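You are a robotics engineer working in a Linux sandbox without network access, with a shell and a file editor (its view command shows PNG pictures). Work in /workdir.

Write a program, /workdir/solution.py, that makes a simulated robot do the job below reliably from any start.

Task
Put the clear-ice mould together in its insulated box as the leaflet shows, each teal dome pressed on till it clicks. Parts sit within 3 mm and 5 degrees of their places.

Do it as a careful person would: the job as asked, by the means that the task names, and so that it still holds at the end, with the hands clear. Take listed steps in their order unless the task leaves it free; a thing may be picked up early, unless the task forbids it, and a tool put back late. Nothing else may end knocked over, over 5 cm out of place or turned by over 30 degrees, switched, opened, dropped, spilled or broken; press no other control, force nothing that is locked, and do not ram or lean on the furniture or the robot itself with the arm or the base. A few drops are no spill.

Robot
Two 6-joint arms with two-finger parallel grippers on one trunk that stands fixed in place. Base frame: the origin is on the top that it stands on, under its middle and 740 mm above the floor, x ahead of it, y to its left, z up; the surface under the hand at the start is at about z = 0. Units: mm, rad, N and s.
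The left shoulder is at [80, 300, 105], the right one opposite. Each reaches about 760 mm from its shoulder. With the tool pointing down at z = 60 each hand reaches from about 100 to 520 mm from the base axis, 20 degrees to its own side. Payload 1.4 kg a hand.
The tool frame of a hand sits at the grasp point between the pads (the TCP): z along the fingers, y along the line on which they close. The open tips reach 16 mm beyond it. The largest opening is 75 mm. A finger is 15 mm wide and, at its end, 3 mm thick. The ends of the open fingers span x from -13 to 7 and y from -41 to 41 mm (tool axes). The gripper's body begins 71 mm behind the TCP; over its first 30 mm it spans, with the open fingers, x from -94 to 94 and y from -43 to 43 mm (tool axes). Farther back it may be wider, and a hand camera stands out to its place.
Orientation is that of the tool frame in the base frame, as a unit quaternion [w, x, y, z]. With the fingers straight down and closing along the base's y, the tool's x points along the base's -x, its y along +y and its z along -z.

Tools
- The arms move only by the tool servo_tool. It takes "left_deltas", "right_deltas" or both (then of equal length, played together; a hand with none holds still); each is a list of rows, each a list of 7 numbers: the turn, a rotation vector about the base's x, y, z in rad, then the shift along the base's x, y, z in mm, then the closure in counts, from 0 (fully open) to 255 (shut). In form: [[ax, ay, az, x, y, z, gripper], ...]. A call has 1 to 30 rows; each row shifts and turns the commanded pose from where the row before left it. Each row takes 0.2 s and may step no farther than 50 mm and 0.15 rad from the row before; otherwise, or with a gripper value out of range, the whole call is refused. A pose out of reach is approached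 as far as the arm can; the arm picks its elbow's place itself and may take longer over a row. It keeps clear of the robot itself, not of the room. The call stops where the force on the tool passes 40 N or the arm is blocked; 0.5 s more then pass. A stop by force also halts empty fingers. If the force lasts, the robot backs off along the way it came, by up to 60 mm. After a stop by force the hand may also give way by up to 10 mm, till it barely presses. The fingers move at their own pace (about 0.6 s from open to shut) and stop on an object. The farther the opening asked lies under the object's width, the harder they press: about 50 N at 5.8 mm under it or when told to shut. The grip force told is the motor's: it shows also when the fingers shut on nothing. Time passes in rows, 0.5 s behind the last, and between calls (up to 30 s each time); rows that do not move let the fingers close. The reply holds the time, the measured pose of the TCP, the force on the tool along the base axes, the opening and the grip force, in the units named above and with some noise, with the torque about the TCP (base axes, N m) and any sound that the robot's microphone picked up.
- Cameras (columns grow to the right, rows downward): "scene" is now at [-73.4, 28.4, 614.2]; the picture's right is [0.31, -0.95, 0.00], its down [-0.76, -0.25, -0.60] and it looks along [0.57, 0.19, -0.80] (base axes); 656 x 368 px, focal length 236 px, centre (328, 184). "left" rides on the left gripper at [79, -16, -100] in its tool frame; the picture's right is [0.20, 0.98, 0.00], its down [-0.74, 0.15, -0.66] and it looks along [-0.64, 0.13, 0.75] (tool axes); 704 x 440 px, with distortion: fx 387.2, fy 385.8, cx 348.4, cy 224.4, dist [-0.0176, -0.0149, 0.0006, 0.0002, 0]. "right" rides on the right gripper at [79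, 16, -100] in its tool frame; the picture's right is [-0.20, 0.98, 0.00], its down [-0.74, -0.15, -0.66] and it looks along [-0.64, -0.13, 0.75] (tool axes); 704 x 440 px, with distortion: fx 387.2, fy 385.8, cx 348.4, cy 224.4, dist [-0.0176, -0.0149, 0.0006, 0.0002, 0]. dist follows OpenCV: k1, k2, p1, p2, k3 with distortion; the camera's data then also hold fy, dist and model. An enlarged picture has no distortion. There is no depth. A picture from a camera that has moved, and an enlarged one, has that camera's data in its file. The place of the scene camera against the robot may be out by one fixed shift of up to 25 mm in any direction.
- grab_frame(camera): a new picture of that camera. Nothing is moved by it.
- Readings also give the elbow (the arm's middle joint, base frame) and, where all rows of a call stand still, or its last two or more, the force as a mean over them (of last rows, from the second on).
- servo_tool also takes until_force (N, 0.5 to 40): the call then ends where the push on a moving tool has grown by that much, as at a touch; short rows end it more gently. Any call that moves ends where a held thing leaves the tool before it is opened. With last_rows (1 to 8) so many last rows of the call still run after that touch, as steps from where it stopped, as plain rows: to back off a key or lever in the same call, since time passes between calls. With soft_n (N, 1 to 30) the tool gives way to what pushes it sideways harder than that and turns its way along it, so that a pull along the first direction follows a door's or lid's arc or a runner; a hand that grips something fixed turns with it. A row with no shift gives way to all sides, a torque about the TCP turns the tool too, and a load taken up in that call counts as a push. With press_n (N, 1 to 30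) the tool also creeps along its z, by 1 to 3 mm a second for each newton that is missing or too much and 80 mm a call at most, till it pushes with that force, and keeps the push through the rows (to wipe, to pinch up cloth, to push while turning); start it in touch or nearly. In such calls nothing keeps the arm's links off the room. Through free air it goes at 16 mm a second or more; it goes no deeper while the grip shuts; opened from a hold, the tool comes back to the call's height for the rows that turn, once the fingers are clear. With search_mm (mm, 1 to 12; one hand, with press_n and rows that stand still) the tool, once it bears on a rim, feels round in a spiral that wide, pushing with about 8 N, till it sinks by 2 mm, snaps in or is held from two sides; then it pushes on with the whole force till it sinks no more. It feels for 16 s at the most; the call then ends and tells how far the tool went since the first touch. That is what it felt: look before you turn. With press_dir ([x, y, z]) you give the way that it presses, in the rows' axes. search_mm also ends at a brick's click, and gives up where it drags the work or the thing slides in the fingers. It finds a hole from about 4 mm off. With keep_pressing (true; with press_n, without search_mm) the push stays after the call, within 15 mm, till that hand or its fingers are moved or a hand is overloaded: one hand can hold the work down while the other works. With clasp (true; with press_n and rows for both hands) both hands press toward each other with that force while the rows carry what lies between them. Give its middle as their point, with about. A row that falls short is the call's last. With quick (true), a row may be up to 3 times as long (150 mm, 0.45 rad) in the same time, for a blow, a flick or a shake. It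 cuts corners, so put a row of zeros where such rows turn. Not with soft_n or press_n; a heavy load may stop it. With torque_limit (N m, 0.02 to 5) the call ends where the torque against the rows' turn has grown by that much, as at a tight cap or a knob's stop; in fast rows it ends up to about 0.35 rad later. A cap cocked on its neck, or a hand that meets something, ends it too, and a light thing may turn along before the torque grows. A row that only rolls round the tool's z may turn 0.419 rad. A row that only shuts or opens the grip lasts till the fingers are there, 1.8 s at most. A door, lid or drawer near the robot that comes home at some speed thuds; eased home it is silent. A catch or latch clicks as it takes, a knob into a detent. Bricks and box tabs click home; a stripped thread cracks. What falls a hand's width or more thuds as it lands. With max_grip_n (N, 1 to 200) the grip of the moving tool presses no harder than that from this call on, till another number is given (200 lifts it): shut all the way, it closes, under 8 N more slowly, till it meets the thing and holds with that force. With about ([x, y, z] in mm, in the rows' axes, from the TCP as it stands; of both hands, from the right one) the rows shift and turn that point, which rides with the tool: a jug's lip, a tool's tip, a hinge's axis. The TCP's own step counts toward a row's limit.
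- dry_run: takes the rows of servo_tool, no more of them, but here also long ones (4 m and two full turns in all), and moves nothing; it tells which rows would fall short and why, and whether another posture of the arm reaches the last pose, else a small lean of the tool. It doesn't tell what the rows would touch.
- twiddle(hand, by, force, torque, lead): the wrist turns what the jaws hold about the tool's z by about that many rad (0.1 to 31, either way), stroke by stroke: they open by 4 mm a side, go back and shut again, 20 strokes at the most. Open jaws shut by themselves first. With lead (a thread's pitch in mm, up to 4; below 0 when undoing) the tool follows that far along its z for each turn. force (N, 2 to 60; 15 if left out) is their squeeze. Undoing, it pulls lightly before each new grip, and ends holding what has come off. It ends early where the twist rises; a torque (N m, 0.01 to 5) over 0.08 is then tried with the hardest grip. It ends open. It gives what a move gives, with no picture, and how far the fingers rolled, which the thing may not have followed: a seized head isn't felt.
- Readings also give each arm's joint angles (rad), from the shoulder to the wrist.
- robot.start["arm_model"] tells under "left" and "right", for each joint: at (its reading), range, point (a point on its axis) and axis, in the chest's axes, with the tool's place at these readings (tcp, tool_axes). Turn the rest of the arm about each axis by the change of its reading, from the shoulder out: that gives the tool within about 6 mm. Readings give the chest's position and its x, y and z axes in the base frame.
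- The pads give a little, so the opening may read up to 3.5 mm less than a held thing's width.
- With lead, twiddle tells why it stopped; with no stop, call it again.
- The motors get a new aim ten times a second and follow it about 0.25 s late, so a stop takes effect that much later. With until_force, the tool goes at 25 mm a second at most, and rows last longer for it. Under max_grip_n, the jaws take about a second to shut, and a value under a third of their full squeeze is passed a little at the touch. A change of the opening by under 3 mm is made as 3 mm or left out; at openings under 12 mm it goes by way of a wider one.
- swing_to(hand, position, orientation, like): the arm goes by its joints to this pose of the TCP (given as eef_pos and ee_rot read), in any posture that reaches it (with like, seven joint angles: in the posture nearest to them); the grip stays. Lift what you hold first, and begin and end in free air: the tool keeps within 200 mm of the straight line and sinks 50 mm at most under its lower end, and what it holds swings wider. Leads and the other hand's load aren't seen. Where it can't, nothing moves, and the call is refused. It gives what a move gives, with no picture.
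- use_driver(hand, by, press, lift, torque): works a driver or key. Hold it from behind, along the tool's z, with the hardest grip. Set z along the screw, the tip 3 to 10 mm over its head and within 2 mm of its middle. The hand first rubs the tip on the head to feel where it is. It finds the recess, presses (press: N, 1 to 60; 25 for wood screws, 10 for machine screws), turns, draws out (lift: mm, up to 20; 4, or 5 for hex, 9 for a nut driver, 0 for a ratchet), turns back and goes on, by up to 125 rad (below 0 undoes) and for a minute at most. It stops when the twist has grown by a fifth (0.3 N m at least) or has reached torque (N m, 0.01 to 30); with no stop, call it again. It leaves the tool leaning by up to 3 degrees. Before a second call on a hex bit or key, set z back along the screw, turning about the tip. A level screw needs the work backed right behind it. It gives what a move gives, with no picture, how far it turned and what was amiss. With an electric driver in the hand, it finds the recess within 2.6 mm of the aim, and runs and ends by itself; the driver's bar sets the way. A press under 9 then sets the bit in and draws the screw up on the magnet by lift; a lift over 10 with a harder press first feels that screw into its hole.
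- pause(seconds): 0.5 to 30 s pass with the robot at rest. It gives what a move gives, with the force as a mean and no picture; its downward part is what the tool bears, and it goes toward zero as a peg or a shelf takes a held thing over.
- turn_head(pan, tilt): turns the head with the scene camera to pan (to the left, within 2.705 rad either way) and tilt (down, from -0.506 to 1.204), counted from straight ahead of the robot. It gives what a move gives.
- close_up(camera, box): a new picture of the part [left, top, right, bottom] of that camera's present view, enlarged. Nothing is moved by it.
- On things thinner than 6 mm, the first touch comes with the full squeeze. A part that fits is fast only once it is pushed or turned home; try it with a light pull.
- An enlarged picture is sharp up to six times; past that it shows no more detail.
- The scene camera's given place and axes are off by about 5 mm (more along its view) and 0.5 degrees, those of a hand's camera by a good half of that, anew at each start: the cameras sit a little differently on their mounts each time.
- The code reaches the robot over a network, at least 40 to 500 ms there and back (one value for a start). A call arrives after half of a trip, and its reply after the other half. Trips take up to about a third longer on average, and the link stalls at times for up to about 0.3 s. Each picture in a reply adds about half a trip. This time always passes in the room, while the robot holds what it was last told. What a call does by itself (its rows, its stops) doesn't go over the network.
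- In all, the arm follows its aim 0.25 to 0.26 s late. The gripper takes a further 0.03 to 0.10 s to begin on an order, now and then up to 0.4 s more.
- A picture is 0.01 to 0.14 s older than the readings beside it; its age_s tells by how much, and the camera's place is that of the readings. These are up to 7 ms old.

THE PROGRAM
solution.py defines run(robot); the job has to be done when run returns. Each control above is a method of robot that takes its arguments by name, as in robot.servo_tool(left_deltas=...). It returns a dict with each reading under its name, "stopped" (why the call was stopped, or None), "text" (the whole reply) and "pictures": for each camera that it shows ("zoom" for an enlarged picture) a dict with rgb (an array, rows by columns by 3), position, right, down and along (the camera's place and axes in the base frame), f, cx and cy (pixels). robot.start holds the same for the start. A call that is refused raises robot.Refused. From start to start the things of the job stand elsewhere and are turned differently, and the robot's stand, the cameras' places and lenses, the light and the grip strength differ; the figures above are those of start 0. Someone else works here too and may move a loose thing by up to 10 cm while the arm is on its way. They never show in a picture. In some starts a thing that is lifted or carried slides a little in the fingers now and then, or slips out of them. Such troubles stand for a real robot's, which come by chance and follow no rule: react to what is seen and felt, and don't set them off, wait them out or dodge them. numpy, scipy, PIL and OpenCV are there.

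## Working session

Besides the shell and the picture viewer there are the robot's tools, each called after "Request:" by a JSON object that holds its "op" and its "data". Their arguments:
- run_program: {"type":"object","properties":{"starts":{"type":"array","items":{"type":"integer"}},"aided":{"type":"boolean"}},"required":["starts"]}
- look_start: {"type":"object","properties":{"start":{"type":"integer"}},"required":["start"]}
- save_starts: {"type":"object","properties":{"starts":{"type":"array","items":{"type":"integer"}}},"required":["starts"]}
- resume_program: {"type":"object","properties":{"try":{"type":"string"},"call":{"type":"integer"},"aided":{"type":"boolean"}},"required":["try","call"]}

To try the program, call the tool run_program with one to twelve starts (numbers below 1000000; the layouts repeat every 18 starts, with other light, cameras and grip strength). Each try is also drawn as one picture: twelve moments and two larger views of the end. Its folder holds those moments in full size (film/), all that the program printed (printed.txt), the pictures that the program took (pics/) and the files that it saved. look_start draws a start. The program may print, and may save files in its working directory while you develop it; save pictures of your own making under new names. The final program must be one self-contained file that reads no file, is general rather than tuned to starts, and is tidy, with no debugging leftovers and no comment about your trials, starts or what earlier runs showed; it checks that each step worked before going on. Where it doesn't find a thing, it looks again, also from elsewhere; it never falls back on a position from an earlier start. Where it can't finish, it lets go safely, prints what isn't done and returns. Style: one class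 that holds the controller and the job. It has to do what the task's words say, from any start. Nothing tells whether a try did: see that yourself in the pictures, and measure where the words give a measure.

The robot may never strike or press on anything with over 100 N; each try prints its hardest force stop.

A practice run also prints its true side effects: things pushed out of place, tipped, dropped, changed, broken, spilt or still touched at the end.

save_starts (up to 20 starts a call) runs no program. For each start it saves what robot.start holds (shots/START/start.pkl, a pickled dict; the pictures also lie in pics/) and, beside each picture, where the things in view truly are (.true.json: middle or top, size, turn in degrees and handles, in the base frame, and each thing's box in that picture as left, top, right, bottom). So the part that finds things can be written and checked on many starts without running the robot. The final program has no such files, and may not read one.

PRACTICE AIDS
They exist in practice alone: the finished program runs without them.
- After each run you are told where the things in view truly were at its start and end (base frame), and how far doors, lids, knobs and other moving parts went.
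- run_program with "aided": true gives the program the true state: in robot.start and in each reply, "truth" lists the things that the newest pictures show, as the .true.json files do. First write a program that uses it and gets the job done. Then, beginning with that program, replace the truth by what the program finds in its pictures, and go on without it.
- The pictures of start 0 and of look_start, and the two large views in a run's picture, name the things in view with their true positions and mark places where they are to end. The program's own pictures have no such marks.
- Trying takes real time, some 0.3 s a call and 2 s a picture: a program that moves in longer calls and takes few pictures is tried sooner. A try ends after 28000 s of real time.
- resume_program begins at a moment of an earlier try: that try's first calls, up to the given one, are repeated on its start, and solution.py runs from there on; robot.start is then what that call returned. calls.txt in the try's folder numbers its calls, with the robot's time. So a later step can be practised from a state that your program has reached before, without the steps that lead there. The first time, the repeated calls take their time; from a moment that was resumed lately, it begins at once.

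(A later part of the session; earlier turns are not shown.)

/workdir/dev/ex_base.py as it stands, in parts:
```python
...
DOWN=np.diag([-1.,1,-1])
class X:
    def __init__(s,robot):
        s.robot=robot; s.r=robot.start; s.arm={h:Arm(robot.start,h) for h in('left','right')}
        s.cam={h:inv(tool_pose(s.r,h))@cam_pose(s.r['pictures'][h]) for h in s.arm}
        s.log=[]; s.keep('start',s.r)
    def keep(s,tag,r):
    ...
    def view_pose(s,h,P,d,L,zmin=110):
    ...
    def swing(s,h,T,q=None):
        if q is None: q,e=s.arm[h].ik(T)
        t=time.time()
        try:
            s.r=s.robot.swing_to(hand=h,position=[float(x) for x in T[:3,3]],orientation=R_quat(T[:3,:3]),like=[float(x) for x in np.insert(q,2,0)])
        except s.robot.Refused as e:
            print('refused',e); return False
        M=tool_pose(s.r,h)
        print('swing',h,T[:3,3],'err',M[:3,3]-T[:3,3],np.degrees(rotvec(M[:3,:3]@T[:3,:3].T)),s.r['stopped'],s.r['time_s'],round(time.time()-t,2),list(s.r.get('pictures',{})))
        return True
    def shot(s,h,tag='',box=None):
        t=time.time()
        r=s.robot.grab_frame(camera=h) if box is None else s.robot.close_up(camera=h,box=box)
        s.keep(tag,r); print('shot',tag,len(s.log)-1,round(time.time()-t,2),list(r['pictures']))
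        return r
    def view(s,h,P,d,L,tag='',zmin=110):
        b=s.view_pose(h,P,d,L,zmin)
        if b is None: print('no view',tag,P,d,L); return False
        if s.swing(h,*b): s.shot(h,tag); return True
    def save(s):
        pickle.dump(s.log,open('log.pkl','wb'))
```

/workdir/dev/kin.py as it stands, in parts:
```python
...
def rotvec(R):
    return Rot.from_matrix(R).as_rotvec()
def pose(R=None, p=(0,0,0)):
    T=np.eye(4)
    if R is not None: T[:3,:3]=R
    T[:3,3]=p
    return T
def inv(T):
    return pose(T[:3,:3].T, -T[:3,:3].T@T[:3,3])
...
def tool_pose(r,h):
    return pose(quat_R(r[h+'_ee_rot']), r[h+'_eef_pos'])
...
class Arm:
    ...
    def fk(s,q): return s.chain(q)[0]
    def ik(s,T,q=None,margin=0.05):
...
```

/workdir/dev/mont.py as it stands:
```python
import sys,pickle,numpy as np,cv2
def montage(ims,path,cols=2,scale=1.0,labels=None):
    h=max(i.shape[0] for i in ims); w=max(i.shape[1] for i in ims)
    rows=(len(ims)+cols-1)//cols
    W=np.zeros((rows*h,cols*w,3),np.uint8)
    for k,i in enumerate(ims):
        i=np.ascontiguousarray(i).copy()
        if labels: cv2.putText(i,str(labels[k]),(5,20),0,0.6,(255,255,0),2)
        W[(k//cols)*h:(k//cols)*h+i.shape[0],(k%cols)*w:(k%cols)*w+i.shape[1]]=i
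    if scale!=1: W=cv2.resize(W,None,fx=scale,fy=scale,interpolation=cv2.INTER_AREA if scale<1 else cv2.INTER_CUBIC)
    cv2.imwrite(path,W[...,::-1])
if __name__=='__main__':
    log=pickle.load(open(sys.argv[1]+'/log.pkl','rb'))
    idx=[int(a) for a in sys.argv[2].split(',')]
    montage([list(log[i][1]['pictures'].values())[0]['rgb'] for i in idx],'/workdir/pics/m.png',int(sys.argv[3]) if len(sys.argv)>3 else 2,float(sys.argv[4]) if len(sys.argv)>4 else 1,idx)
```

Request:
{"op": "run_program", "data": {"starts": [9,5]}}

```text
start 9: the program ran to its end; ended at 42 s after 47 calls; force stops 0; side effects: none; picture: runs/004_start9/film.png
truly, at the start (base frame, mm): long baffle middle [362.0, 442.0, 34.0], turned -160.0 degrees; short baffle middle [325.0, 351.0, 34.0], turned -160.0 degrees; long baffle middle [374.0, 408.0, 34.0], turned -160.0 degrees; short baffle middle [449.0, 397.0, 34.0], turned -160.0 degrees; mould deck middle [250.0, 150.0, 13.0], turned -90.0 degrees; lower ball mould middle [288.0, -33.0, 16.0], turned 84.0 degrees; overflow vent middle [40.0, -86.0, 13.0], turned 108.0 degrees; lower ball mould middle [417.0, -46.0, 16.0], turned -173.0 degrees; overflow vent middle [142.0, -224.0, 13.0], turned 57.0 degrees; lower ball mould middle [355.0, -140.0, 16.0], turned 159.0 degrees; overflow vent middle [238.0, -148.0, 13.0], turned 5.0 degrees; upper ball mould middle [145.0, 195.0, 18.0], turned 93.0 degrees; upper ball mould middle [250.0, -238.0, 18.0], turned -4.0 degrees; upper ball mould middle [549.0, -153.0, 18.0], turned 114.0 degrees; button plate middle [390.0, -265.0, 17.0], turned 0.0 degrees; plate rest middle [390.0, -265.0, 7.0], turned 0.0 degrees
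truly, at the end (base frame, mm): long baffle middle [362.0, 442.0, 34.0], turned -160.0 degrees; short baffle middle [325.0, 351.0, 34.0], turned -160.0 degrees; long baffle middle [374.0, 408.0, 34.0], turned -160.0 degrees; short baffle middle [449.0, 397.0, 34.0], turned -160.0 degrees; mould deck middle [250.0, 150.0, 13.0], turned -90.0 degrees; lower ball mould middle [288.0, -33.0, 16.0], turned 84.0 degrees; overflow vent middle [40.0, -86.0, 13.0], turned 108.0 degrees; lower ball mould middle [417.0, -46.0, 16.0], turned -173.0 degrees; overflow vent middle [142.0, -224.0, 13.0], turned 57.0 degrees; lower ball mould middle [355.0, -140.0, 16.0], turned 159.0 degrees; overflow vent middle [238.0, -148.0, 13.0], turned 5.0 degrees; upper ball mould middle [145.0, 195.0, 18.0], turned 93.0 degrees; upper ball mould middle [250.0, -238.0, 18.0], turned -4.0 degrees; upper ball mould middle [549.0, -153.0, 18.0], turned 114.0 degrees; button plate middle [390.0, -265.0, 17.0], turned 0.0 degrees; plate rest middle [390.0, -265.0, 7.0], turned 0.0 degrees
] F [0.4, -0.7, 1.0] []
-z t22.4 1.1 dq cmd [ 23   4 -28  24   7  22] got [ 20   0 -43  40  -4  16] p [-2.  -6.3 10.2] F [1.0, -0.1, 1.4] []
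-z t23.1 0.5 dq cmd [ 23   2 -14  12   7  22] got [ 22   0 -27  26  -3  17] p [-1.5 -6.6  6.5] F [-0.2, 0.4, 1.1] []
-z t23.9 0.5 dq cmd [23  1 -1  0  7 22] got [ 22   0 -13  14  -3  17] p [-1.1 -6.8  3.3] F [0.0, -0.6, 0.7] []
-z t24.7 0.5 dq cmd [ 23  -1  12 -12   7  22] got [22  0 -3  4 -3 17] p [-0.7 -7.   0.9] F [0.8, 0.6, 1.1] []
-z t25.5 0.5 dq cmd [ 23  -2  26 -23   7  22] got [20  0  6 -7 -3 17] p [-0.2 -6.6 -1.5] F [0.3, 0.3, 0.5] []
+rz t26.2 0.5 dq cmd [ 23  -2  26 -23  13  41] got [22  0 10 -9  3 31] p [-0.2 -6.5 -2. ] F [0.7, -0.1, 1.3] []
+rz t27.0 0.5 dq cmd [ 24  -2  25 -23  19  61] got [22  0 11 -9  8 49] p [-0.7 -6.1 -3.1] F [0.7, 0.8, 1.2] []
+rz t27.8 0.9 dq cmd [ 24  -2  25 -22  25  81] got [22  0 13 -9 15 70] p [-0.6 -5.9 -3.2] F [1.4, 1.0, 0.2] []
+rz t28.6 0.7 dq cmd [ 25  -1  25 -21  31 100] got [22  0 13 -9 23 92] p [-0.5 -5.6 -3.2] F [0.6, -0.2, 1.0] []
+rz t29.3 0.6 dq cmd [ 26  -1  25 -21  37 120] got [ 22   0  13  -9  25 108] p [-0.5 -6.  -3.3] F [0.9, 0.3, 0.8] []
+rz t30.1 0.5 dq cmd [ 26  -1  24 -20  43 140] got [ 22   0  13 -10  30 124] p [-0.4 -5.9 -3.4] F [0.3, 0.1, 1.2] []
-rz t30.9 0.5 dq cmd [ 26  -1  25 -21  37 120] got [ 22   0  13 -10  29 126] p [-0.4 -6.1 -3.4] F [-0.3, 0.5, 1.3] []
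-rz t31.6 0.5 dq cmd [ 25  -1  25 -21  31 100] got [ 22   0  13 -10  29 113] p [-0.6 -5.8 -3.4] F [1.1, 0.5, 0.5] []
-rz t32.4 0.5 dq cmd [ 24  -2  25 -22  25  81] got [ 22   0  13 -10  29  98] p [-0.6 -5.4 -3.5] F [0.5, 0.1, 1.0] []
-rz t33.2 1.0 dq cmd [ 24  -2  25 -23  19  61] got [ 22   0  13 -10  27  73] p [-1.  -4.3 -3.5] F [-0.4, -0.6, 0.5] []
-rz t34.0 0.7 dq cmd [ 23  -2  26 -23  13  41] got [ 20   0  13 -10  20  51] p [-0.9 -4.  -3.5] F [1.1, -0.3, 0.9] []
-rz t34.8 0.7 dq cmd [ 23  -2  26 -23   7  22] got [ 20   0  13 -12  15  35] p [-0.8 -4.1 -3.5] F [0.1, 0.6, 0.1] []
-rz t35.6 0.5 dq cmd [ 22  -2  26 -24   1   2] got [ 22   0  15 -12  15  16] p [-0.9 -3.8 -3.6] F [0.4, -0.9, 0.9] []
-rz t36.4 0.7 dq cmd [ 22  -2  26 -24  -5 -17] got [ 20   0  15 -12   6  -7] p [-0.9 -3.8 -3.6] F [0.6, -1.2, -0.1] []
[ 19.61   0.18  14.75 -11.51   5.67  -9.33]
left hand would fall short: row 1 (row 1: joint 4 at its end (1 is at the shoulder); short by 97.0 mm and 0.0 rad; no clear posture reaches the last pose from here; it does with the tool turned by [-0.017, -0.524, 0.0] rad about the base axes)

start 5: the program ran to its end; ended at 50 s after 47 calls; force stops 0; side effects: none; picture: runs/004_start5/film.png
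truly, at the start (base frame, mm): long baffle middle [398.0, 292.0, 34.0], turned 177.0 degrees; short baffle middle [328.0, 224.0, 34.0], turned 177.0 degrees; long baffle middle [396.0, 256.0, 34.0], turned 177.0 degrees; short baffle middle [460.0, 216.0, 34.0], turned 177.0 degrees; mould deck middle [199.0, -6.0, 13.0], turned 95.0 degrees; lower ball mould middle [50.0, -137.0, 16.0], turned 120.0 degrees; overflow vent middle [187.0, -203.0, 13.0], turned -20.0 degrees; lower ball mould middle [387.0, -202.0, 16.0], turned -44.0 degrees; overflow vent middle [297.0, -106.0, 13.0], turned -101.0 degrees; lower ball mould middle [516.0, -218.0, 16.0], turned 57.0 degrees; overflow vent middle [307.0, -193.0, 13.0], turned -5.0 degrees; upper ball mould middle [325.0, -318.0, 18.0], turned 64.0 degrees; upper ball mould middle [429.0, -316.0, 18.0], turned 97.0 degrees; upper ball mould middle [575.0, -329.0, 18.0], turned -50.0 degrees; baffle holder middle [396.0, 256.0, 10.0], turned -93.0 degrees; button plate middle [440.0, -415.0, 17.0], turned 0.0 degrees
truly, at the end (base frame, mm): long baffle middle [398.0, 292.0, 34.0], turned 177.0 degrees; short baffle middle [328.0, 224.0, 34.0], turned 177.0 degrees; long baffle middle [396.0, 256.0, 34.0], turned 177.0 degrees; short baffle middle [460.0, 216.0, 34.0], turned 177.0 degrees; mould deck middle [199.0, -6.0, 13.0], turned 95.0 degrees; lower ball mould middle [50.0, -137.0, 16.0], turned 120.0 degrees; overflow vent middle [187.0, -203.0, 13.0], turned -20.0 degrees; lower ball mould middle [387.0, -202.0, 16.0], turned -44.0 degrees; overflow vent middle [297.0, -106.0, 13.0], turned -101.0 degrees; lower ball mould middle [516.0, -218.0, 16.0], turned 57.0 degrees; overflow vent middle [307.0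, -193.0, 13.0], turned -5.0 degrees; upper ball mould middle [325.0, -318.0, 18.0], turned 64.0 degrees; upper ball mould middle [429.0, -316.0, 18.0], turned 97.0 degrees; upper ball mould middle [575.0, -329.0, 18.0], turned -50.0 degrees; baffle holder middle [396.0, 256.0, 10.0], turned -93.0 degrees; button plate middle [440.0, -415.0, 17.0], turned 0.0 degrees
[]
-z t27.1 0.8 dq cmd [ 23   4 -28  24   7  22] got [ 17   1 -42  37  -3  14] p [-1.  -6.2 10.1] F [1.1, 0.6, 0.6] []
-z t28.1 0.6 dq cmd [ 23   2 -14  12   7  22] got [ 19   1 -29  25  -3  14] p [ 0.  -6.3  7.3] F [1.2, 0.3, 1.0] []
-z t29.1 1.0 dq cmd [23  1 -1  0  7 22] got [ 19   1 -15  12  -3  14] p [-0.2 -6.4  3.7] F [0.8, 0.8, 0.4] []
-z t30.0 0.7 dq cmd [ 23  -1  13 -12   7  22] got [19  1  0  0 -3 14] p [-0.1 -6.2  0. ] F [1.2, 0.8, 0.3] []
-z t31.0 0.7 dq cmd [ 23  -2  26 -24   7  22] got [19  1  9 -9 -3 14] p [ 0.2 -6.3 -2.2] F [0.5, 0.7, 1.1] []
+rz t31.9 0.6 dq cmd [ 23  -2  26 -23  13  41] got [ 19   1  12 -12   3  28] p [ 0.2 -6.2 -3.3] F [1.3, -0.8, 1.0] []
+rz t32.9 0.6 dq cmd [ 24  -2  26 -23  19  61] got [ 19   1  12 -12   8  45] p [ 0.2 -5.9 -3.4] F [0.7, 0.6, 0.4] []
+rz t33.8 0.7 dq cmd [ 24  -2  25 -22  25  81] got [ 21   1  12 -12  16  68] p [ 0.3 -5.7 -3.4] F [1.4, 1.0, 1.5] []
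+rz t34.8 1.3 dq cmd [ 25  -1  25 -21  31 100] got [ 19   1  12 -12  18  87] p [ 0.3 -6.  -3.4] F [0.1, 0.1, -0.1] []
+rz t35.8 0.9 dq cmd [ 25  -1  25 -21  37 120] got [ 21   1  12 -12  25 106] p [ 0.4 -5.9 -3.5] F [-0.6, 0.8, 0.9] []
+rz t36.7 0.6 dq cmd [ 26  -1  24 -20  43 140] got [ 21   1  12 -12  32 127] p [ 0.5 -5.7 -3.5] F [0.3, 1.0, 0.6] []
-rz t37.7 0.5 dq cmd [ 25  -1  25 -21  37 120] got [ 21   1  12 -12  32 127] p [ 0.4 -5.8 -3.5] F [0.7, -0.9, 1.1] []
-rz t38.6 0.6 dq cmd [ 25  -1  25 -21  31 100] got [ 21   1  12 -14  32 115] p [ 0.6 -5.6 -3.4] F [0.8, -0.2, 0.5] []
-rz t39.6 0.6 dq cmd [ 24  -2  25 -22  25  81] got [ 21   1  18 -16  30  96] p [ 0.6 -4.8 -4.2] F [1.5, -0.3, 0.8] []
-rz t40.5 1.0 dq cmd [ 24  -2  26 -23  19  61] got [ 21   1  18 -16  29  75] p [ 0.4 -4.2 -4.4] F [0.3, 0.3, 1.9] []
-rz t41.5 0.7 dq cmd [ 23  -2  26 -23  13  41] got [ 19   1  18 -16  23  52] p [ 0.3 -3.9 -4.4] F [0.9, -0.1, 1.2] []
-rz t42.5 0.8 dq cmd [ 23  -2  26 -24   7  22] got [ 21   1  18 -16  16  35] p [ 0.3 -4.3 -4.5] F [0.4, -0.1, 0.1] []
-rz t43.4 0.8 dq cmd [ 22  -2  26 -24   1   2] got [ 19   1  18 -17  10  14] p [ 0.2 -4.2 -4.5] F [0.2, 0.6, 1.1] []
-rz t44.4 0.9 dq cmd [ 22  -2  26 -24  -5 -17] got [ 19   1  18 -17   3  -7] p [ 0.1 -4.4 -4.6] F [0.3, -0.8, 0.5] []
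[ 19.48   0.88  19.24 -16.82   0.64 -11.43]
left hand would fall short: row 1 (row 1: joint 4 at its end (1 is at the shoulder); short by 97.0 mm and 0.0 rad; no clear posture reaches the last pose from here; it does with the tool turned by [-0.017, -0.524, 0.0] rad about the base axes)
```

```bash
cd /workdir/runs; ls; cat 004*/printed.txt | cut -c1-200
```

```text
002_start0
003_start9
004_start5
004_start9
swing left [330. 294. 160.] err [-4.6 -0.6  5. ] [-0.55  0.64 -0.2 ] None 1.2 1.16 []
zero t2.2 0.6 dq cmd [0 0 0 0 0 0] got [ -4  -4 -12   9 -10  -2] p [-0.4 -0.5  3.6] F [-0.2, 0.7, 1.5] []
time_s: 2.2
left_eef_pos: [329.6, 293.5, 163.6]
left_ee_rot: [0.152, 0.001, 0.988, -0.005]
left_contact_force: [-0.2, 0.7, 1.5]
left_mean force: [0.78, 0.47, 0.99]
left_torque: [-0.04, 0.03, -0.02]
left_finger_gap: 75.0
left_grasp_force: 0.0
left_joint angles: [0.019, -0.113, 0.0, 1.768, 1.18, 1.567, 0.019]
left_elbow: [50.0, 300.1, 366.9]
right_eef_pos: [398.3, -294.6, 122.0]
right_ee_rot: [-0.011, -0.001, 1.0, 0.007]
right_contact_force: [0.6, 0.2, 0.2]
right_mean force: [-0.13, 0.07, -0.42]
right_torque: [0.01, -0.02, -0.02]
right_finger_gap: 75.0
right_grasp_force: 0.0
right_joint angles: [0.009, 0.454, 0.0, 1.281, 1.428, 1.557, 0.005]
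right_elbow: [195.9, -299.0, 342.0]
left joints allow a turn about the tool's z of: [2.094, -2.094]
chest position: [-0.0, -0.1, 104.9]
chest axes: [[1.0, 0.0, 0.0], [0.0, 1.0, 0.0], [0.0, 0.0, 1.0]]
head pan, tilt: [0.112, 1.04]
zero t4.0 1.2 dq cmd [0 0 0 0 0 0] got [ -4  -4 -10   9 -10  -2] p [-0.4 -0.5  3.5] F [0.2, 0.5, 2.0] []
+y t5.1 1.1 dq cmd [-11   0   0   0  -3 -11] got [ -7  -4 -10   9 -10  -4] p [-0.3  0.6  3.5] F [1.1, -0.2, 0.3] []
+y t6.0 1.2 dq cmd [-23   0   0   0  -7 -22] got [-16  -4 -10   7 -10 -11] p [-0.1  3.   3.5] F [0.9, -0.9, 0.8] []
+y t7.0 0.9 dq cmd [-34   0   0   0 -10 -33] got [-26  -4  -8   7 -11 -21] p [-0.2  6.1  3.6] F [0.4, -1.0, 0.2] []
+y t8.0 0.6 dq cmd [-46   0   0   0 -13 -44] got [-37  -4  -8   7 -11 -33] p [-0.2  9.5  3.3] F [-0.3, -0.1, 1.7] []
+y t8.9 0.8 dq cmd [-57   0   0   0 -17 -55] got [-51  -4  -8   7 -11 -44] p [-0.5 13.5  3.2] F [-0.7, -0.2, 0.0] []
+y t9.9 0.6 dq cmd [-68   1  -1   0 -20 -65] got [-61  -4  -8   7 -11 -54] p [-0.6 16.6  3.3] F [0.1, -0.8, 0.6] []
-y t10.9 0.6 dq cmd [-57   0   0   0 -17 -55] got [-58  -4  -8   7 -11 -54] p [-0.3 16.2  3.1] F [-0.2, 0.8, 0.7] []
-y t11.8 1.2 dq cmd [-46   0   0   0 -13 -44] got [-51  -4  -8   7 -11 -54] p [-0.6 14.   3.1] F [-0.2, 0.1, 1.2] []
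-y t12.8 0.6 dq cmd [-34   0   0   0 -10 -33] got [-40  -4  -8   7 -11 -44] p [-0.3 10.9  3.2] F [0.3, -0.1, -0.2] []
-y t13.7 0.6 dq cmd [-23   0   0   0  -7 -22] got [-26  -4  -8   7 -10 -33] p [-0.5  6.9  3.2] F [0.4, 0.8, 0.8] []
-y t14.7 0.5 dq cmd [-11   0   0   0  -3 -11] got [-20  -4  -8   7 -10 -24] p [-0.3  4.4  3.1] F [0.2, -0.3, 0.9] []
-y t15.7 0.8 dq cmd [0 0 0 0 0 0] got [ -7  -3  -8   7 -10 -12] p [-0.2  0.7  3. ] F [0.4, -0.6, 0.4] []
-y t16.6 0.8 dq cmd [11  0  0  0  3 11] got [ 7 -3 -8  7 -8  0] p [-0.2 -2.9  3.1] F [0.5, 0.2, 0.6] []
-y t17.6 1.2 dq cmd [23  1 -1  0  7 22] got [15 -3 -8  7 -4  9] p [-0.5 -5.7  2.8] F [0.4, 1.0, 1.0] []
+z t18.5 0.8 dq cmd [ 23   2 -14  12   7  22] got [19 -3 -8  7 -3 14] p [-0.4 -6.   3.1] F [-0.6, 0.7, 0.7] []
+z t19.5 0.8 dq cmd [ 23   4 -28  24   7  22] got [19 -3 -8  9 -3 14] p [-0.6 -5.9  3.1] F [-0.7, 1.0, -1.5] []
+z t20.4 0.8 dq cmd [ 23   6 -42  36   7  22] got [ 19  -3 -19  21  -3  14] p [-1.5 -6.1  5.5] F [-0.7, 0.2, -1.5] []
+z t21.4 0.8 dq cmd [ 23   8 -56  48   7  22] got [ 19  -3 -38  35  -3  14] p [-1.2 -6.  10.2] F [-1.0, 0.8, -2.6] []
+z t22.4 0.8 dq cmd [ 23  10 -70  59   7  22] got [ 19  -1 -54  47  -3  14] p [-1.1 -6.1 13.9] F [-1.3, 1.3, -1.3] []
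+z t23.3 1.3 dq cmd [ 23  13 -84  71   7  22] got [ 19   1 -66  58  -3  14] p [-1.1 -6.1 16.6] F [-1.3, -0.4, -1.6] []
-z t24.2 0.6 dq cmd [ 23  10 -70  59   7  22] got [ 19   1 -66  59  -3  14] p [-1.5 -6.3 16.4] F [-0.5, 0.9, -0.5] []
-z t25.2 0.5 dq cmd [ 23   8 -56  48   7  22] got [ 19   1 -66  59  -3  14] p [-1.4 -6.3 16.4] F [0.8, -0.4, 1.7] []
-z t26.2 0.8 dq cmd [ 23   6 -42  36   7  22] got [ 19   1 -54  49  -3  14] p [-1.4 -6.2 13.4] F [0.7, 0.5, 0.8] []
-z t27.1 0.8 dq cmd [ 23   4 -28  24   7  22] got [ 17   1 -42  37  -3  14] p [-1.  -6.2 10.1] F [1.1, 0.6, 0.6] []
-z t28.1 0.6 dq cmd [ 23   2 -14  12   7  22] got [ 19   1 -29  25  -3  14] p [ 0.  -6.3  7.3] F [1.2, 0.3, 1.0] []
-z t29.1 1.0 dq cmd [23  1 -1  0  7 22] got [ 19   1 -15  12  -3  14] p [-0.2 -6.4  3.7] F [0.8, 0.8, 0.4] []
-z t30.0 0.7 dq cmd [ 23  -1  13 -12   7  22] got [19  1  0  0 -3 14] p [-0.1 -6.2  0. ] F [1.2, 0.8, 0.3] []
-z t31.0 0.7 dq cmd [ 23  -2  26 -24   7  22] got [19  1  9 -9 -3 14] p [ 0.2 -6.3 -2.2] F [0.5, 0.7, 1.1] []
+rz t31.9 0.6 dq cmd [ 23  -2  26 -23  13  41] got [ 19   1  12 -12   3  28] p [ 0.2 -6.2 -3.3] F [1.3, -0.8, 1.0] []
+rz t32.9 0.6 dq cmd [ 24  -2  26 -23  19  61] got [ 19   1  12 -12   8  45] p [ 0.2 -5.9 -3.4] F [0.7, 0.6, 0.4] []
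+rz t33.8 0.7 dq cmd [ 24  -2  25 -22  25  81] got [ 21   1  12 -12  16  68] p [ 0.3 -5.7 -3.4] F [1.4, 1.0, 1.5] []
+rz t34.8 1.3 dq cmd [ 25  -1  25 -21  31 100] got [ 19   1  12 -12  18  87] p [ 0.3 -6.  -3.4] F [0.1, 0.1, -0.1] []
+rz t35.8 0.9 dq cmd [ 25  -1  25 -21  37 120] got [ 21   1  12 -12  25 106] p [ 0.4 -5.9 -3.5] F [-0.6, 0.8, 0.9] []
+rz t36.7 0.6 dq cmd [ 26  -1  24 -20  43 140] got [ 21   1  12 -12  32 127] p [ 0.5 -5.7 -3.5] F [0.3, 1.0, 0.6] []
-rz t37.7 0.5 dq cmd [ 25  -1  25 -21  37 120] got [ 21   1  12 -12  32 127] p [ 0.4 -5.8 -3.5] F [0.7, -0.9, 1.1] []
-rz t38.6 0.6 dq cmd [ 25  -1  25 -21  31 100] got [ 21   1  12 -14  32 115] p [ 0.6 -5.6 -3.4] F [0.8, -0.2, 0.5] []
-rz t39.6 0.6 dq cmd [ 24  -2  25 -22  25  81] got [ 21   1  18 -16  30  96] p [ 0.6 -4.8 -4.2] F [1.5, -0.3, 0.8] []
-rz t40.5 1.0 dq cmd [ 24  -2  26 -23  19  61] got [ 21   1  18 -16  29  75] p [ 0.4 -4.2 -4.4] F [0.3, 0.3, 1.9] []
-rz t41.5 0.7 dq cmd [ 23  -2  26 -23  13  41] got [ 19   1  18 -16  23  52] p [ 0.3 -3.9 -4.4] F [0.9, -0.1, 1.2] []
-rz t42.5 0.8 dq cmd [ 23  -2  26 -24   7  22] got [ 21   1  18 -16  16  35] p [ 0.3 -4.3 -4.5] F [0.4, -0.1, 0.1] []
-rz t43.4 0.8 dq cmd [ 22  -2  26 -24   1   2] got [ 19   1  18 -17  10  14] p [ 0.2 -4.2 -4.5] F [0.2, 0.6, 1.1] []
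-rz t44.4 0.9 dq cmd [ 22  -2  26 -24  -5 -17] got [ 19   1  18 -17   3  -7] p [ 0.1 -4.4 -4.6] F [0.3, -0.8, 0.5] []
[ 19.48   0.88  19.24 -16.82   0.64 -11.43]
left hand would fall short: row 1 (row 1: joint 4 at its end (1 is at the shoulder); short by 97.0 mm and 0.0 rad; no clear posture reaches the last pose from here; it does with the tool turned by [-0
swing left [330. 294. 160.] err [-6.3  0.1  3.9] [-0.4   1.09 -0.41] None 1.1 1.0 []
zero t2.0 0.5 dq cmd [0 0 0 0 0 0] got [ -5  -3  -9  12 -10  -9] p [-1.5  0.   3.4] F [0.9, 0.8, 1.1] []
time_s: 2.0
left_eef_pos: [328.5, 294.0, 163.4]
left_ee_rot: [0.149, 0.003, 0.989, -0.004]
left_contact_force: [0.9, 0.8, 1.1]
left_mean force: [0.74, 0.21, 0.81]
left_torque: [0.0, 0.03, 0.02]
left_finger_gap: 75.0
left_grasp_force: 0.1
left_joint angles: [0.017, -0.113, 0.0, 1.772, 1.183, 1.567, 0.012]
left_elbow: [49.8, 300.0, 366.9]
right_eef_pos: [398.1, -294.7, 121.8]
right_ee_rot: [-0.01, 0.003, 1.0, 0.006]
right_contact_force: [-0.8, 0.5, -0.2]
right_mean force: [0.18, -0.23, -0.17]
right_torque: [0.0, -0.03, 0.01]
right_finger_gap: 75.0
right_grasp_force: 0.1
right_joint angles: [0.009, 0.454, 0.0, 1.283, 1.426, 1.559, 0.012]
right_elbow: [196.0, -298.9, 341.8]
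left joints allow a turn about the tool's z of: [2.094, -2.094]
chest position: [0.3, -0.1, 105.0]
chest axes: [[1.0, 0.0, 0.0], [0.0, 1.0, 0.0], [0.0, 0.0, 1.0]]
head pan, tilt: [0.138, 1.065]
zero t3.5 0.9 dq cmd [0 0 0 0 0 0] got [ -5  -3  -9  12 -10  -9] p [-1.6  0.   3.3] F [0.6, 1.0, 0.5] []
+y t4.3 0.5 dq cmd [-11   0   0   0  -3 -11] got [ -8  -3  -9  12 -10 -11] p [-1.6  1.3  3.1] F [-0.7, -0.6, 0.6] []
+y t5.1 0.7 dq cmd [-23   0   0   0  -7 -22] got [-13  -3  -9  12 -10 -14] p [-1.5  2.7  3.3] F [0.5, -0.1, 0.1] []
+y t5.9 1.1 dq cmd [-34   0   0   0 -10 -33] got [-27  -3  -9  12 -10 -24] p [-1.6  6.9  2.9] F [0.3, -1.3, 0.8] []
+y t6.7 0.5 dq cmd [-46   0   0   0 -14 -44] got [-39  -3  -9  12 -10 -35] p [-1.7 10.6  3.1] F [0.5, -0.3, 0.8] []
+y t7.4 0.6 dq cmd [-57   0   0   0 -17 -55] got [-52  -2  -9  12 -11 -45] p [-1.7 14.3  3.1] F [-1.1, -0.1, -0.5] []
+y t8.2 0.7 dq cmd [-69   1  -1   0 -20 -65] got [-60  -2  -9  12 -11 -52] p [-1.6 17.   2.9] F [0.1, 0.3, 0.6] []
-y t9.0 0.7 dq cmd [-57   0   0   0 -17 -55] got [-55  -3  -9  12 -11 -52] p [-1.8 15.7  2.9] F [-0.6, 0.0, 0.6] []
-y t9.9 0.8 dq cmd [-46   0   0   0 -14 -44] got [-52  -3  -9  12 -11 -51] p [-1.5 14.8  2.8] F [0.0, -0.4, 0.2] []
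-y t10.7 0.7 dq cmd [-34   0   0   0 -10 -33] got [-39  -3  -9  12 -10 -42] p [-1.6 11.2  2.9] F [0.5, 0.7, 0.4] []
-y t11.5 0.9 dq cmd [-23   0   0   0  -7 -22] got [-31  -3  -8  12 -10 -33] p [-1.7  8.1  2.8] F [0.0, 0.0, 0.6] []
-y t12.3 0.6 dq cmd [-11   0   0   0  -3 -11] got [-19  -3  -8  12 -10 -21] p [-1.5  4.6  2.7] F [0.9, 0.6, 0.6] []
-y t13.0 0.5 dq cmd [0 0 0 0 0 0] got [ -8  -3  -8  12 -10 -12] p [-1.7  1.3  2.7] F [-0.7, 0.6, 0.4] []
-y t13.8 0.5 dq cmd [11  0  0  0  3 11] got [ 4 -3 -8 12 -8 -2] p [-1.9 -2.1  2.7] F [0.7, -0.5, 1.0] []
-y t14.6 0.5 dq cmd [23  1 -1  0  7 22] got [13 -3 -8 12 -6 10] p [-2.  -4.5  2.6] F [-0.4, 0.6, 0.1] []
+z t15.4 0.5 dq cmd [ 23   2 -14  12   7  22] got [16 -3 -8 12 -4 14] p [-2.  -5.3  2.5] F [-1.9, 0.4, -0.7] []
+z t16.1 0.6 dq cmd [ 23   4 -28  24   7  22] got [16 -2 -8 12 -4 14] p [-2.  -5.6  2.6] F [-1.5, 0.8, -2.2] []
+z t16.9 1.0 dq cmd [ 23   6 -42  36   7  22] got [ 18  -2 -25  21  -4  16] p [-0.5 -6.1  6.9] F [-0.3, 0.2, -0.8] []
+z t17.7 0.5 dq cmd [ 23   8 -56  48   7  22] got [ 18  -2 -39  32  -4  14] p [-0.6 -5.8 10.5] F [-1.6, 1.0, -1.2] []
+z t18.5 0.7 dq cmd [ 23  10 -70  59   7  22] got [ 18   0 -55  45  -4  16] p [-0.7 -6.2 14.3] F [-1.0, 0.4, -1.2] []
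+z t19.2 0.7 dq cmd [ 23  13 -84  71   7  22] got [ 18   0 -67  58  -4  16] p [-1.1 -6.1 16.9] F [-2.1, 0.0, -1.8] []
-z t20.0 0.7 dq cmd [ 23  10 -70  59   7  22] got [ 18   0 -67  59  -4  16] p [-1.4 -6.1 16.9] F [-0.3, 0.2, 0.0] []
-z t20.8 0.7 dq cmd [ 23   8 -56  48   7  22] got [ 20   0 -67  58  -4  16] p [-1.4 -6.2 16.8] F [-0.1, -0.3, 0.5] []
-z t21.6 0.7 dq cmd [ 23   6 -42  36   7  22] got [ 20   0 -58  52  -4  16] p [-1.8 -6.2 14.6] F [0.4, -0.7, 1.0] []
-z t22.4 1.1 dq cmd [ 23   4 -28  24   7  22] got [ 20   0 -43  40  -4  16] p [-2.  -6.3 10.2] F [1.0, -0.1, 1.4] []
-z t23.1 0.5 dq cmd [ 23   2 -14  12   7  22] got [ 22   0 -27  26  -3  17] p [-1.5 -6.6  6.5] F [-0.2, 0.4, 1.1] []
-z t23.9 0.5 dq cmd [23  1 -1  0  7 22] got [ 22   0 -13  14  -3  17] p [-1.1 -6.8  3.3] F [0.0, -0.6, 0.7] []
-z t24.7 0.5 dq cmd [ 23  -1  12 -12   7  22] got [22  0 -3  4 -3 17] p [-0.7 -7.   0.9] F [0.8, 0.6, 1.1] []
-z t25.5 0.5 dq cmd [ 23  -2  26 -23   7  22] got [20  0  6 -7 -3 17] p [-0.2 -6.6 -1.5] F [0.3, 0.3, 0.5] []
+rz t26.2 0.5 dq cmd [ 23  -2  26 -23  13  41] got [22  0 10 -9  3 31] p [-0.2 -6.5 -2. ] F [0.7, -0.1, 1.3] []
+rz t27.0 0.5 dq cmd [ 24  -2  25 -23  19  61] got [22  0 11 -9  8 49] p [-0.7 -6.1 -3.1] F [0.7, 0.8, 1.2] []
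+rz t27.8 0.9 dq cmd [ 24  -2  25 -22  25  81] got [22  0 13 -9 15 70] p [-0.6 -5.9 -3.2] F [1.4, 1.0, 0.2] []
+rz t28.6 0.7 dq cmd [ 25  -1  25 -21  31 100] got [22  0 13 -9 23 92] p [-0.5 -5.6 -3.2] F [0.6, -0.2, 1.0] []
+rz t29.3 0.6 dq cmd [ 26  -1  25 -21  37 120] got [ 22   0  13  -9  25 108] p [-0.5 -6.  -3.3] F [0.9, 0.3, 0.8] []
+rz t30.1 0.5 dq cmd [ 26  -1  24 -20  43 140] got [ 22   0  13 -10  30 124] p [-0.4 -5.9 -3.4] F [0.3, 0.1, 1.2] []
-rz t30.9 0.5 dq cmd [ 26  -1  25 -21  37 120] got [ 22   0  13 -10  29 126] p [-0.4 -6.1 -3.4] F [-0.3, 0.5, 1.3] []
-rz t31.6 0.5 dq cmd [ 25  -1  25 -21  31 100] got [ 22   0  13 -10  29 113] p [-0.6 -5.8 -3.4] F [1.1, 0.5, 0.5] []
-rz t32.4 0.5 dq cmd [ 24  -2  25 -22  25  81] got [ 22   0  13 -10  29  98] p [-0.6 -5.4 -3.5] F [0.5, 0.1, 1.0] []
-rz t33.2 1.0 dq cmd [ 24  -2  25 -23  19  61] got [ 22   0  13 -10  27  73] p [-1.  -4.3 -3.5] F [-0.4, -0.6, 0.5] []
-rz t34.0 0.7 dq cmd [ 23  -2  26 -23  13  41] got [ 20   0  13 -10  20  51] p [-0.9 -4.  -3.5] F [1.1, -0.3, 0.9] []
-rz t34.8 0.7 dq cmd [ 23  -2  26 -23   7  22] got [ 20   0  13 -12  15  35] p [-0.8 -4.1 -3.5] F [0.1, 0.6, 0.1] []
-rz t35.6 0.5 dq cmd [ 22  -2  26 -24   1   2] got [ 22   0  15 -12  15  16] p [-0.9 -3.8 -3.6] F [0.4, -0.9, 0.9] []
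-rz t36.4 0.7 dq cmd [ 22  -2  26 -24  -5 -17] got [ 20   0  15 -12   6  -7] p [-0.9 -3.8 -3.6] F [0.6, -1.2, -0.1] []
[ 19.61   0.18  14.75 -11.51   5.67  -9.33]
left hand would fall short: row 1 (row 1: joint 4 at its end (1 is at the shoulder); short by 97.0 mm and 0.0 rad; no clear posture reaches the last pose from here; it does with the tool turned by [-0
```

```bash
cd /workdir/dev && python3 - <<'E'
s=open('ex_base.py').read()
s=s.replace("""        M=tool_pose(s.r,h)
        print('swing',h,T[:3,3],'err',M[:3,3]-T[:3,3],np.degrees(rotvec(M[:3,:3]@T[:3,:3].T)),s.r['stopped'],s.r['time_s'],round(time.time()-t,2),list(s.r.get('pictures',{})))
""","""        s.cmd[h]=T.copy(); s.go(h,T)
""").replace("s.log=[];","s.log=[]; s.cmd={}; s.grip={'left':0,'right':0};").replace("print('shot',tag,len(s.log)-1,round(time.time()-t,2),list(r['pictures']))","s.r=r; r['cmd']=dict(s.cmd)")
s=s.replace("    def shot(","""    def go(s,h,T,n=1,**kw):
        C=s.cmd[h]; w=rotvec(T[:3,:3]@C[:3,:3].T); d=T[:3,3]-C[:3,3]
        n=max(n,int(np.ceil(max(np.linalg.norm(w)/.12,np.linalg.norm(d)/30))))
        s.r=s.robot.servo_tool(**{h+'_deltas':[[float(v) for v in np.r_[w,d]/n]+[s.grip[h]]]*n},**kw); s.cmd[h]=T.copy()
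        if s.r['stopped']: print('stopped',s.r['stopped'])
    def zoom(s,h,P,w,tag='z'):
        C=inv(tool_pose(s.r,h)@s.cam[h]); p=C[:3,:3]@P+C[:3,3]; u=348+387*p[0]/p[2]; v=224+387*p[1]/p[2]
        u=np.clip(u,w,704-w); v=np.clip(v,w*.625,440-w*.625)
        s.shot(h,tag,[int(u-w),int(v-w*.625),int(u+w),int(v+w*.625)])
    def shot(""")
open('ex_base.py','w').write(s)
E
cat > ex3.py <<'E'
def run(robot):
    x=X(robot); rng=np.random.default_rng(1)
    x.swing('left',pose(DOWN,[330,294,160]))
    h='left'; a=x.arm[h]
    for P,d,L in (([385,50,50],(0,-.3,-1),270),([385,50,50],(.4,-.6,-1),270),([385,50,50],(.2,-1,-1),280),([385,260,50],(0,.25,-1),250),([385,260,50],(.6,.3,-1),250)):
        if x.view(h,P,d,L,'cal'):
            x.zoom(h,np.array(P),75)
    for P,d,L in (([374,408,40],(-.3,.8,-.6),300),([374,408,40],(.3,-.8,-.6),280),([374,408,40],(.5,-.8,-.7),280),([374,408,40],(0,0,-1),270)):
        if x.view(h,P,d,L,'holder'): x.zoom(h,np.array(P),130)
    n=0
    while n<12:
        d=[rng.uniform(-.2,1),rng.uniform(-1,.4),-1]; P=[rng.uniform(240,300),rng.uniform(110,190),10]
        if x.view_pose(h,P,d,rng.uniform(270,330)) and x.view(h,P,d,300,'cal'): n+=1
    x.view(h,[280,150,10],(.6,-.35,-1),290,'play')
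    q,_=a.ik(x.cmd[h],x.q(h))
    for j in range(6):
        for sgn in (1,0,-1,0):
            qq=q.copy(); qq[j]+=sgn*.06; x.go(h,a.fk(qq),2); x.shot(h,'play')
    x.swing('left',pose(DOWN,[300,400,160]))
    x.swing('right',pose(DOWN,[330,-294,160]))
    n=0; h='right'
    for k in range(200):
        d=[rng.uniform(-.2,1),rng.uniform(0,1.5),-1]; P=[rng.uniform(240,330),rng.uniform(110,190),10]
        if x.view_pose(h,P,d,300) and x.view(h,P,d,300,'cal'): n+=1
        if n>=8: break
    x.shot('scene','scene')
    x.shot('scene','z',[225,75,365,160]);x.shot('scene','z',[225,140,365,225])
    x.save()
E
cat kin.py ex_base.py ex3.py > ../solution.py
```

```text
(no output)
```

Request:
{"op": "run_program", "data": {"starts": [9]}}

```text
start 9: the program crashed; ended at 4 s after 5 calls; force stops 0; side effects: none; picture: runs/005_start9/film.png
truly, at the start (base frame, mm): long baffle middle [362.0, 442.0, 34.0], turned -160.0 degrees; short baffle middle [325.0, 351.0, 34.0], turned -160.0 degrees; long baffle middle [374.0, 408.0, 34.0], turned -160.0 degrees; short baffle middle [449.0, 397.0, 34.0], turned -160.0 degrees; mould deck middle [250.0, 150.0, 13.0], turned -90.0 degrees; lower ball mould middle [288.0, -33.0, 16.0], turned 84.0 degrees; overflow vent middle [40.0, -86.0, 13.0], turned 108.0 degrees; lower ball mould middle [417.0, -46.0, 16.0], turned -173.0 degrees; overflow vent middle [142.0, -224.0, 13.0], turned 57.0 degrees; lower ball mould middle [355.0, -140.0, 16.0], turned 159.0 degrees; overflow vent middle [238.0, -148.0, 13.0], turned 5.0 degrees; upper ball mould middle [145.0, 195.0, 18.0], turned 93.0 degrees; upper ball mould middle [250.0, -238.0, 18.0], turned -4.0 degrees; upper ball mould middle [549.0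, -153.0, 18.0], turned 114.0 degrees; button plate middle [390.0, -265.0, 17.0], turned 0.0 degrees; plate rest middle [390.0, -265.0, 7.0], turned 0.0 degrees
truly, at the end (base frame, mm): short baffle middle [325.0, 351.0, 34.0], turned -160.0 degrees; long baffle middle [374.0, 408.0, 34.0], turned -160.0 degrees; short baffle middle [449.0, 397.0, 34.0], turned -160.0 degrees; mould deck middle [250.0, 150.0, 13.0], turned -90.0 degrees; lower ball mould middle [288.0, -33.0, 16.0], turned 84.0 degrees; overflow vent middle [40.0, -86.0, 13.0], turned 108.0 degrees; lower ball mould middle [417.0, -46.0, 16.0], turned -173.0 degrees; overflow vent middle [142.0, -224.0, 13.0], turned 57.0 degrees; lower ball mould middle [355.0, -140.0, 16.0], turned 159.0 degrees; overflow vent middle [238.0, -148.0, 13.0], turned 5.0 degrees; upper ball mould middle [145.0, 195.0, 18.0], turned 93.0 degrees; upper ball mould middle [250.0, -238.0, 18.0], turned -4.0 degrees; upper ball mould middle [549.0, -153.0, 18.0], turned 114.0 degrees; button plate middle [390.0, -265.0, 17.0], turned 0.0 degrees; plate rest middle [390.0, -265.0, 7.0], turned 0.0 degrees; insulated box middle [410.0, 150.0, 39.0], turned -90.0 degrees
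Traceback (most recent call last):
  File "solution.py", line 115, in run
    x.zoom(h,np.array(P),75)
    ~~~~~~^^^^^^^^^^^^^^^^^^
  File "solution.py", line 95, in zoom
    C=inv(tool_pose(s.r,h)@s.cam[h]); p=C[:3,:3]@P+C[:3,3]; u=348+387*p[0]/p[2]; v=224+387*p[1]/p[2]
          ~~~~~~~~~^^^^^^^
  File "solution.py", line 27, in tool_pose
    return pose(quat_R(r[h+'_ee_rot']), r[h+'_eef_pos'])
                       ~^^^^^^^^^^^^^
KeyError: 'left_ee_rot'
```

```bash
cd /workdir; python3 -c "
import pickle
print([(i,t) for i,(t,r) in enumerate(pickle.load(open('runs/005_start9/log.pkl','rb')))][:24])"; python3 dev/mont.py runs/005_start9 2,4,6,8,10,12,14,16
```

```text
Traceback (most recent call last):
  File "<string>", line 3, in <module>
    print([(i,t) for i,(t,r) in enumerate(pickle.load(open('runs/005_start9/log.pkl','rb')))][:24])
                                                      ~~~~^^^^^^^^^^^^^^^^^^^^^^^^^^^^^^^^
FileNotFoundError: [Errno 2] No such file or directory: 'runs/005_start9/log.pkl'
Traceback (most recent call last):
  File "/workdir/dev/mont.py", line 13, in <module>
    log=pickle.load(open(sys.argv[1]+'/log.pkl','rb'))
                    ~~~~^^^^^^^^^^^^^^^^^^^^^^^^^^^^^
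FileNotFoundError: [Errno 2] No such file or directory: 'runs/005_start9/log.pkl'
```

View /workdir/pics/m.png

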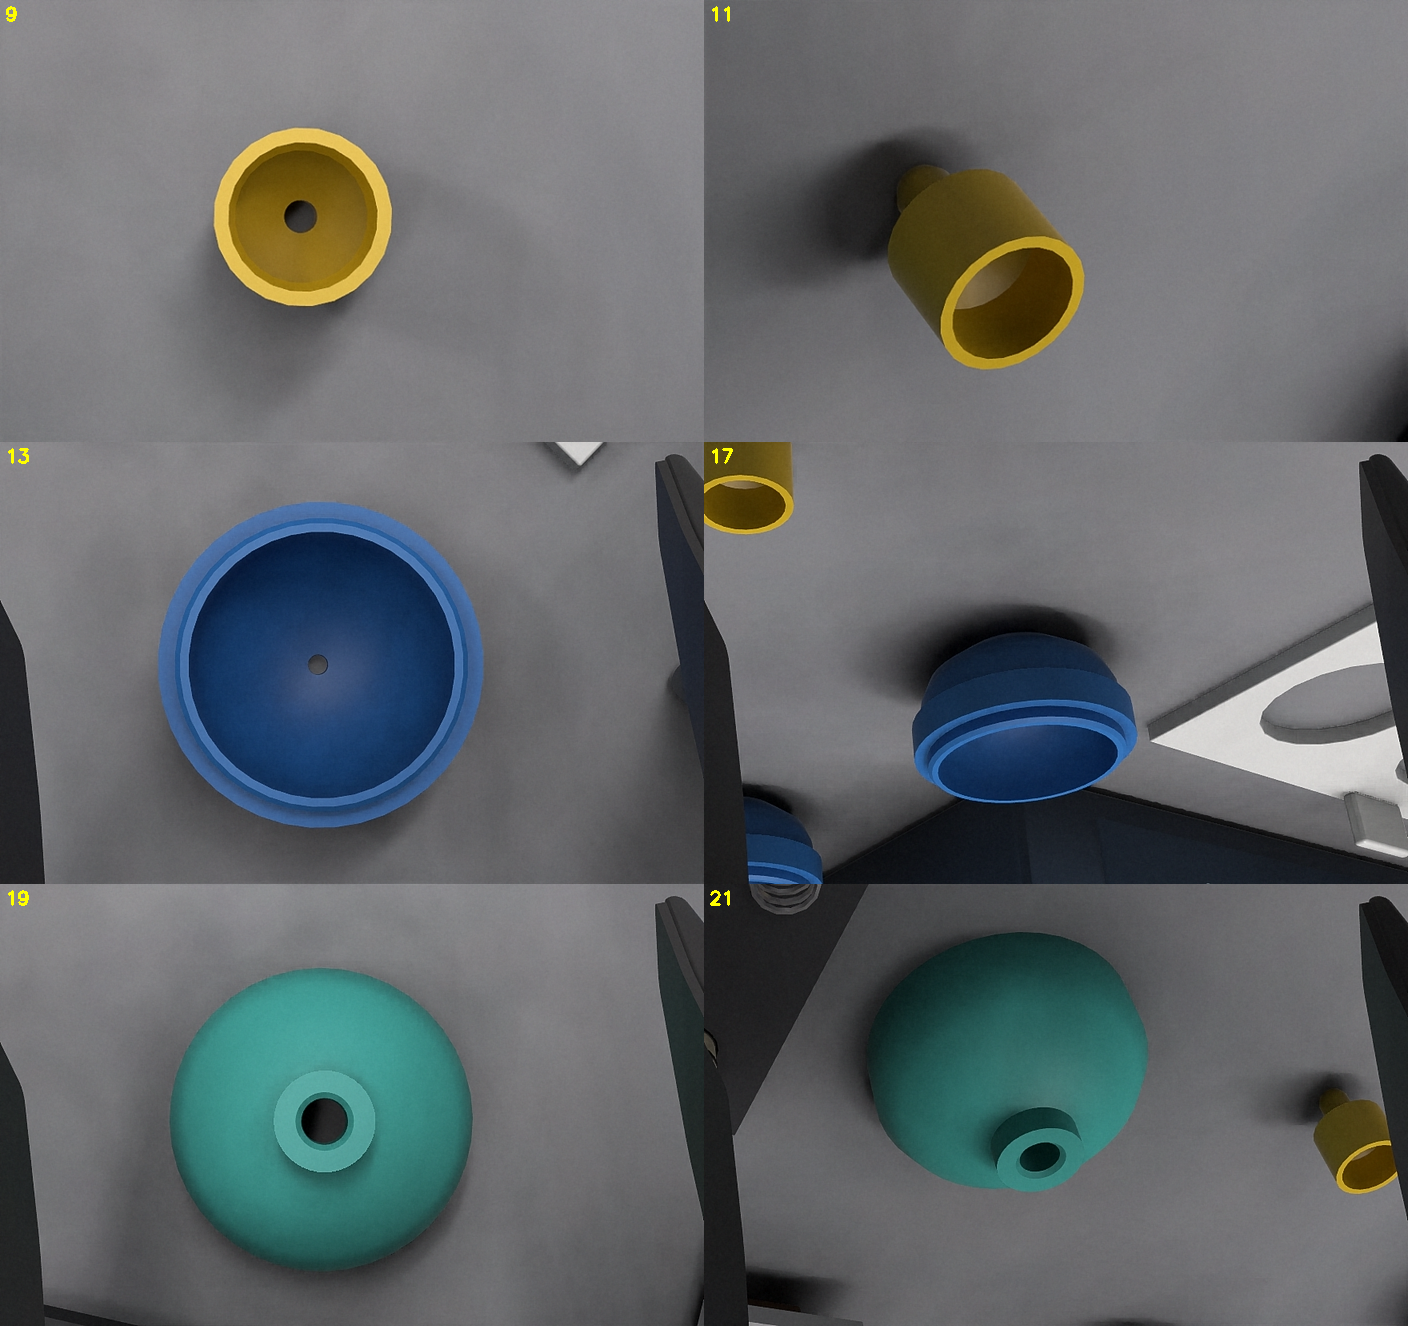

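```bash
cd /workdir/dev && sed -i "s/s.r=r; r\['cmd'\]=dict(s.cmd)/r['cmd']=dict(s.cmd); r['read']={k:v for k,v in s.r.items() if k not in('pictures','text')}/" ex_base.py && sed -i 's/\[385,50,50\]/[410,35,50]/g; s/\[385,260,50\]/[410,265,50]/g' ex3.py && cat kin.py ex_base.py ex3.py > ../solution.py; rm ../pics/m.png
```

```text
(no output)
```

Request:
{"op": "run_program", "data": {"starts": [9], "aided": true}}

```text
start 9: the program ran to its end; ended at 99 s after 148 calls; force stops 0; side effects: none; picture: runs/006_start9/film.png
truly, at the start (base frame, mm): long baffle middle [362.0, 442.0, 34.0], turned -160.0 degrees; short baffle middle [325.0, 351.0, 34.0], turned -160.0 degrees; long baffle middle [374.0, 408.0, 34.0], turned -160.0 degrees; short baffle middle [449.0, 397.0, 34.0], turned -160.0 degrees; mould deck middle [250.0, 150.0, 13.0], turned -90.0 degrees; lower ball mould middle [288.0, -33.0, 16.0], turned 84.0 degrees; overflow vent middle [40.0, -86.0, 13.0], turned 108.0 degrees; lower ball mould middle [417.0, -46.0, 16.0], turned -173.0 degrees; overflow vent middle [142.0, -224.0, 13.0], turned 57.0 degrees; lower ball mould middle [355.0, -140.0, 16.0], turned 159.0 degrees; overflow vent middle [238.0, -148.0, 13.0], turned 5.0 degrees; upper ball mould middle [145.0, 195.0, 18.0], turned 93.0 degrees; upper ball mould middle [250.0, -238.0, 18.0], turned -4.0 degrees; upper ball mould middle [549.0, -153.0, 18.0], turned 114.0 degrees; button plate middle [390.0, -265.0, 17.0], turned 0.0 degrees; plate rest middle [390.0, -265.0, 7.0], turned 0.0 degrees
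truly, at the end (base frame, mm): long baffle middle [362.0, 442.0, 34.0], turned -160.0 degrees; short baffle middle [325.0, 351.0, 34.0], turned -160.0 degrees; long baffle middle [374.0, 408.0, 34.0], turned -160.0 degrees; short baffle middle [449.0, 397.0, 34.0], turned -160.0 degrees; mould deck middle [250.0, 150.0, 13.0], turned -90.0 degrees; lower ball mould middle [288.0, -33.0, 16.0], turned 84.0 degrees; overflow vent middle [40.0, -86.0, 13.0], turned 108.0 degrees; lower ball mould middle [417.0, -46.0, 16.0], turned -173.0 degrees; overflow vent middle [142.0, -224.0, 13.0], turned 57.0 degrees; lower ball mould middle [355.0, -140.0, 16.0], turned 159.0 degrees; overflow vent middle [238.0, -148.0, 13.0], turned 5.0 degrees; upper ball mould middle [145.0, 195.0, 18.0], turned 93.0 degrees; upper ball mould middle [250.0, -238.0, 18.0], turned -4.0 degrees; upper ball mould middle [549.0, -153.0, 18.0], turned 114.0 degrees; baffle holder middle [374.0, 408.0, 10.0], turned -70.0 degrees; vent holder middle [117.0, -33.0, 7.0], turned -84.0 degrees
no view holder [374, 408, 40] (0.3, -0.8, -0.6) 280
no view holder [374, 408, 40] (0.5, -0.8, -0.7) 280
```

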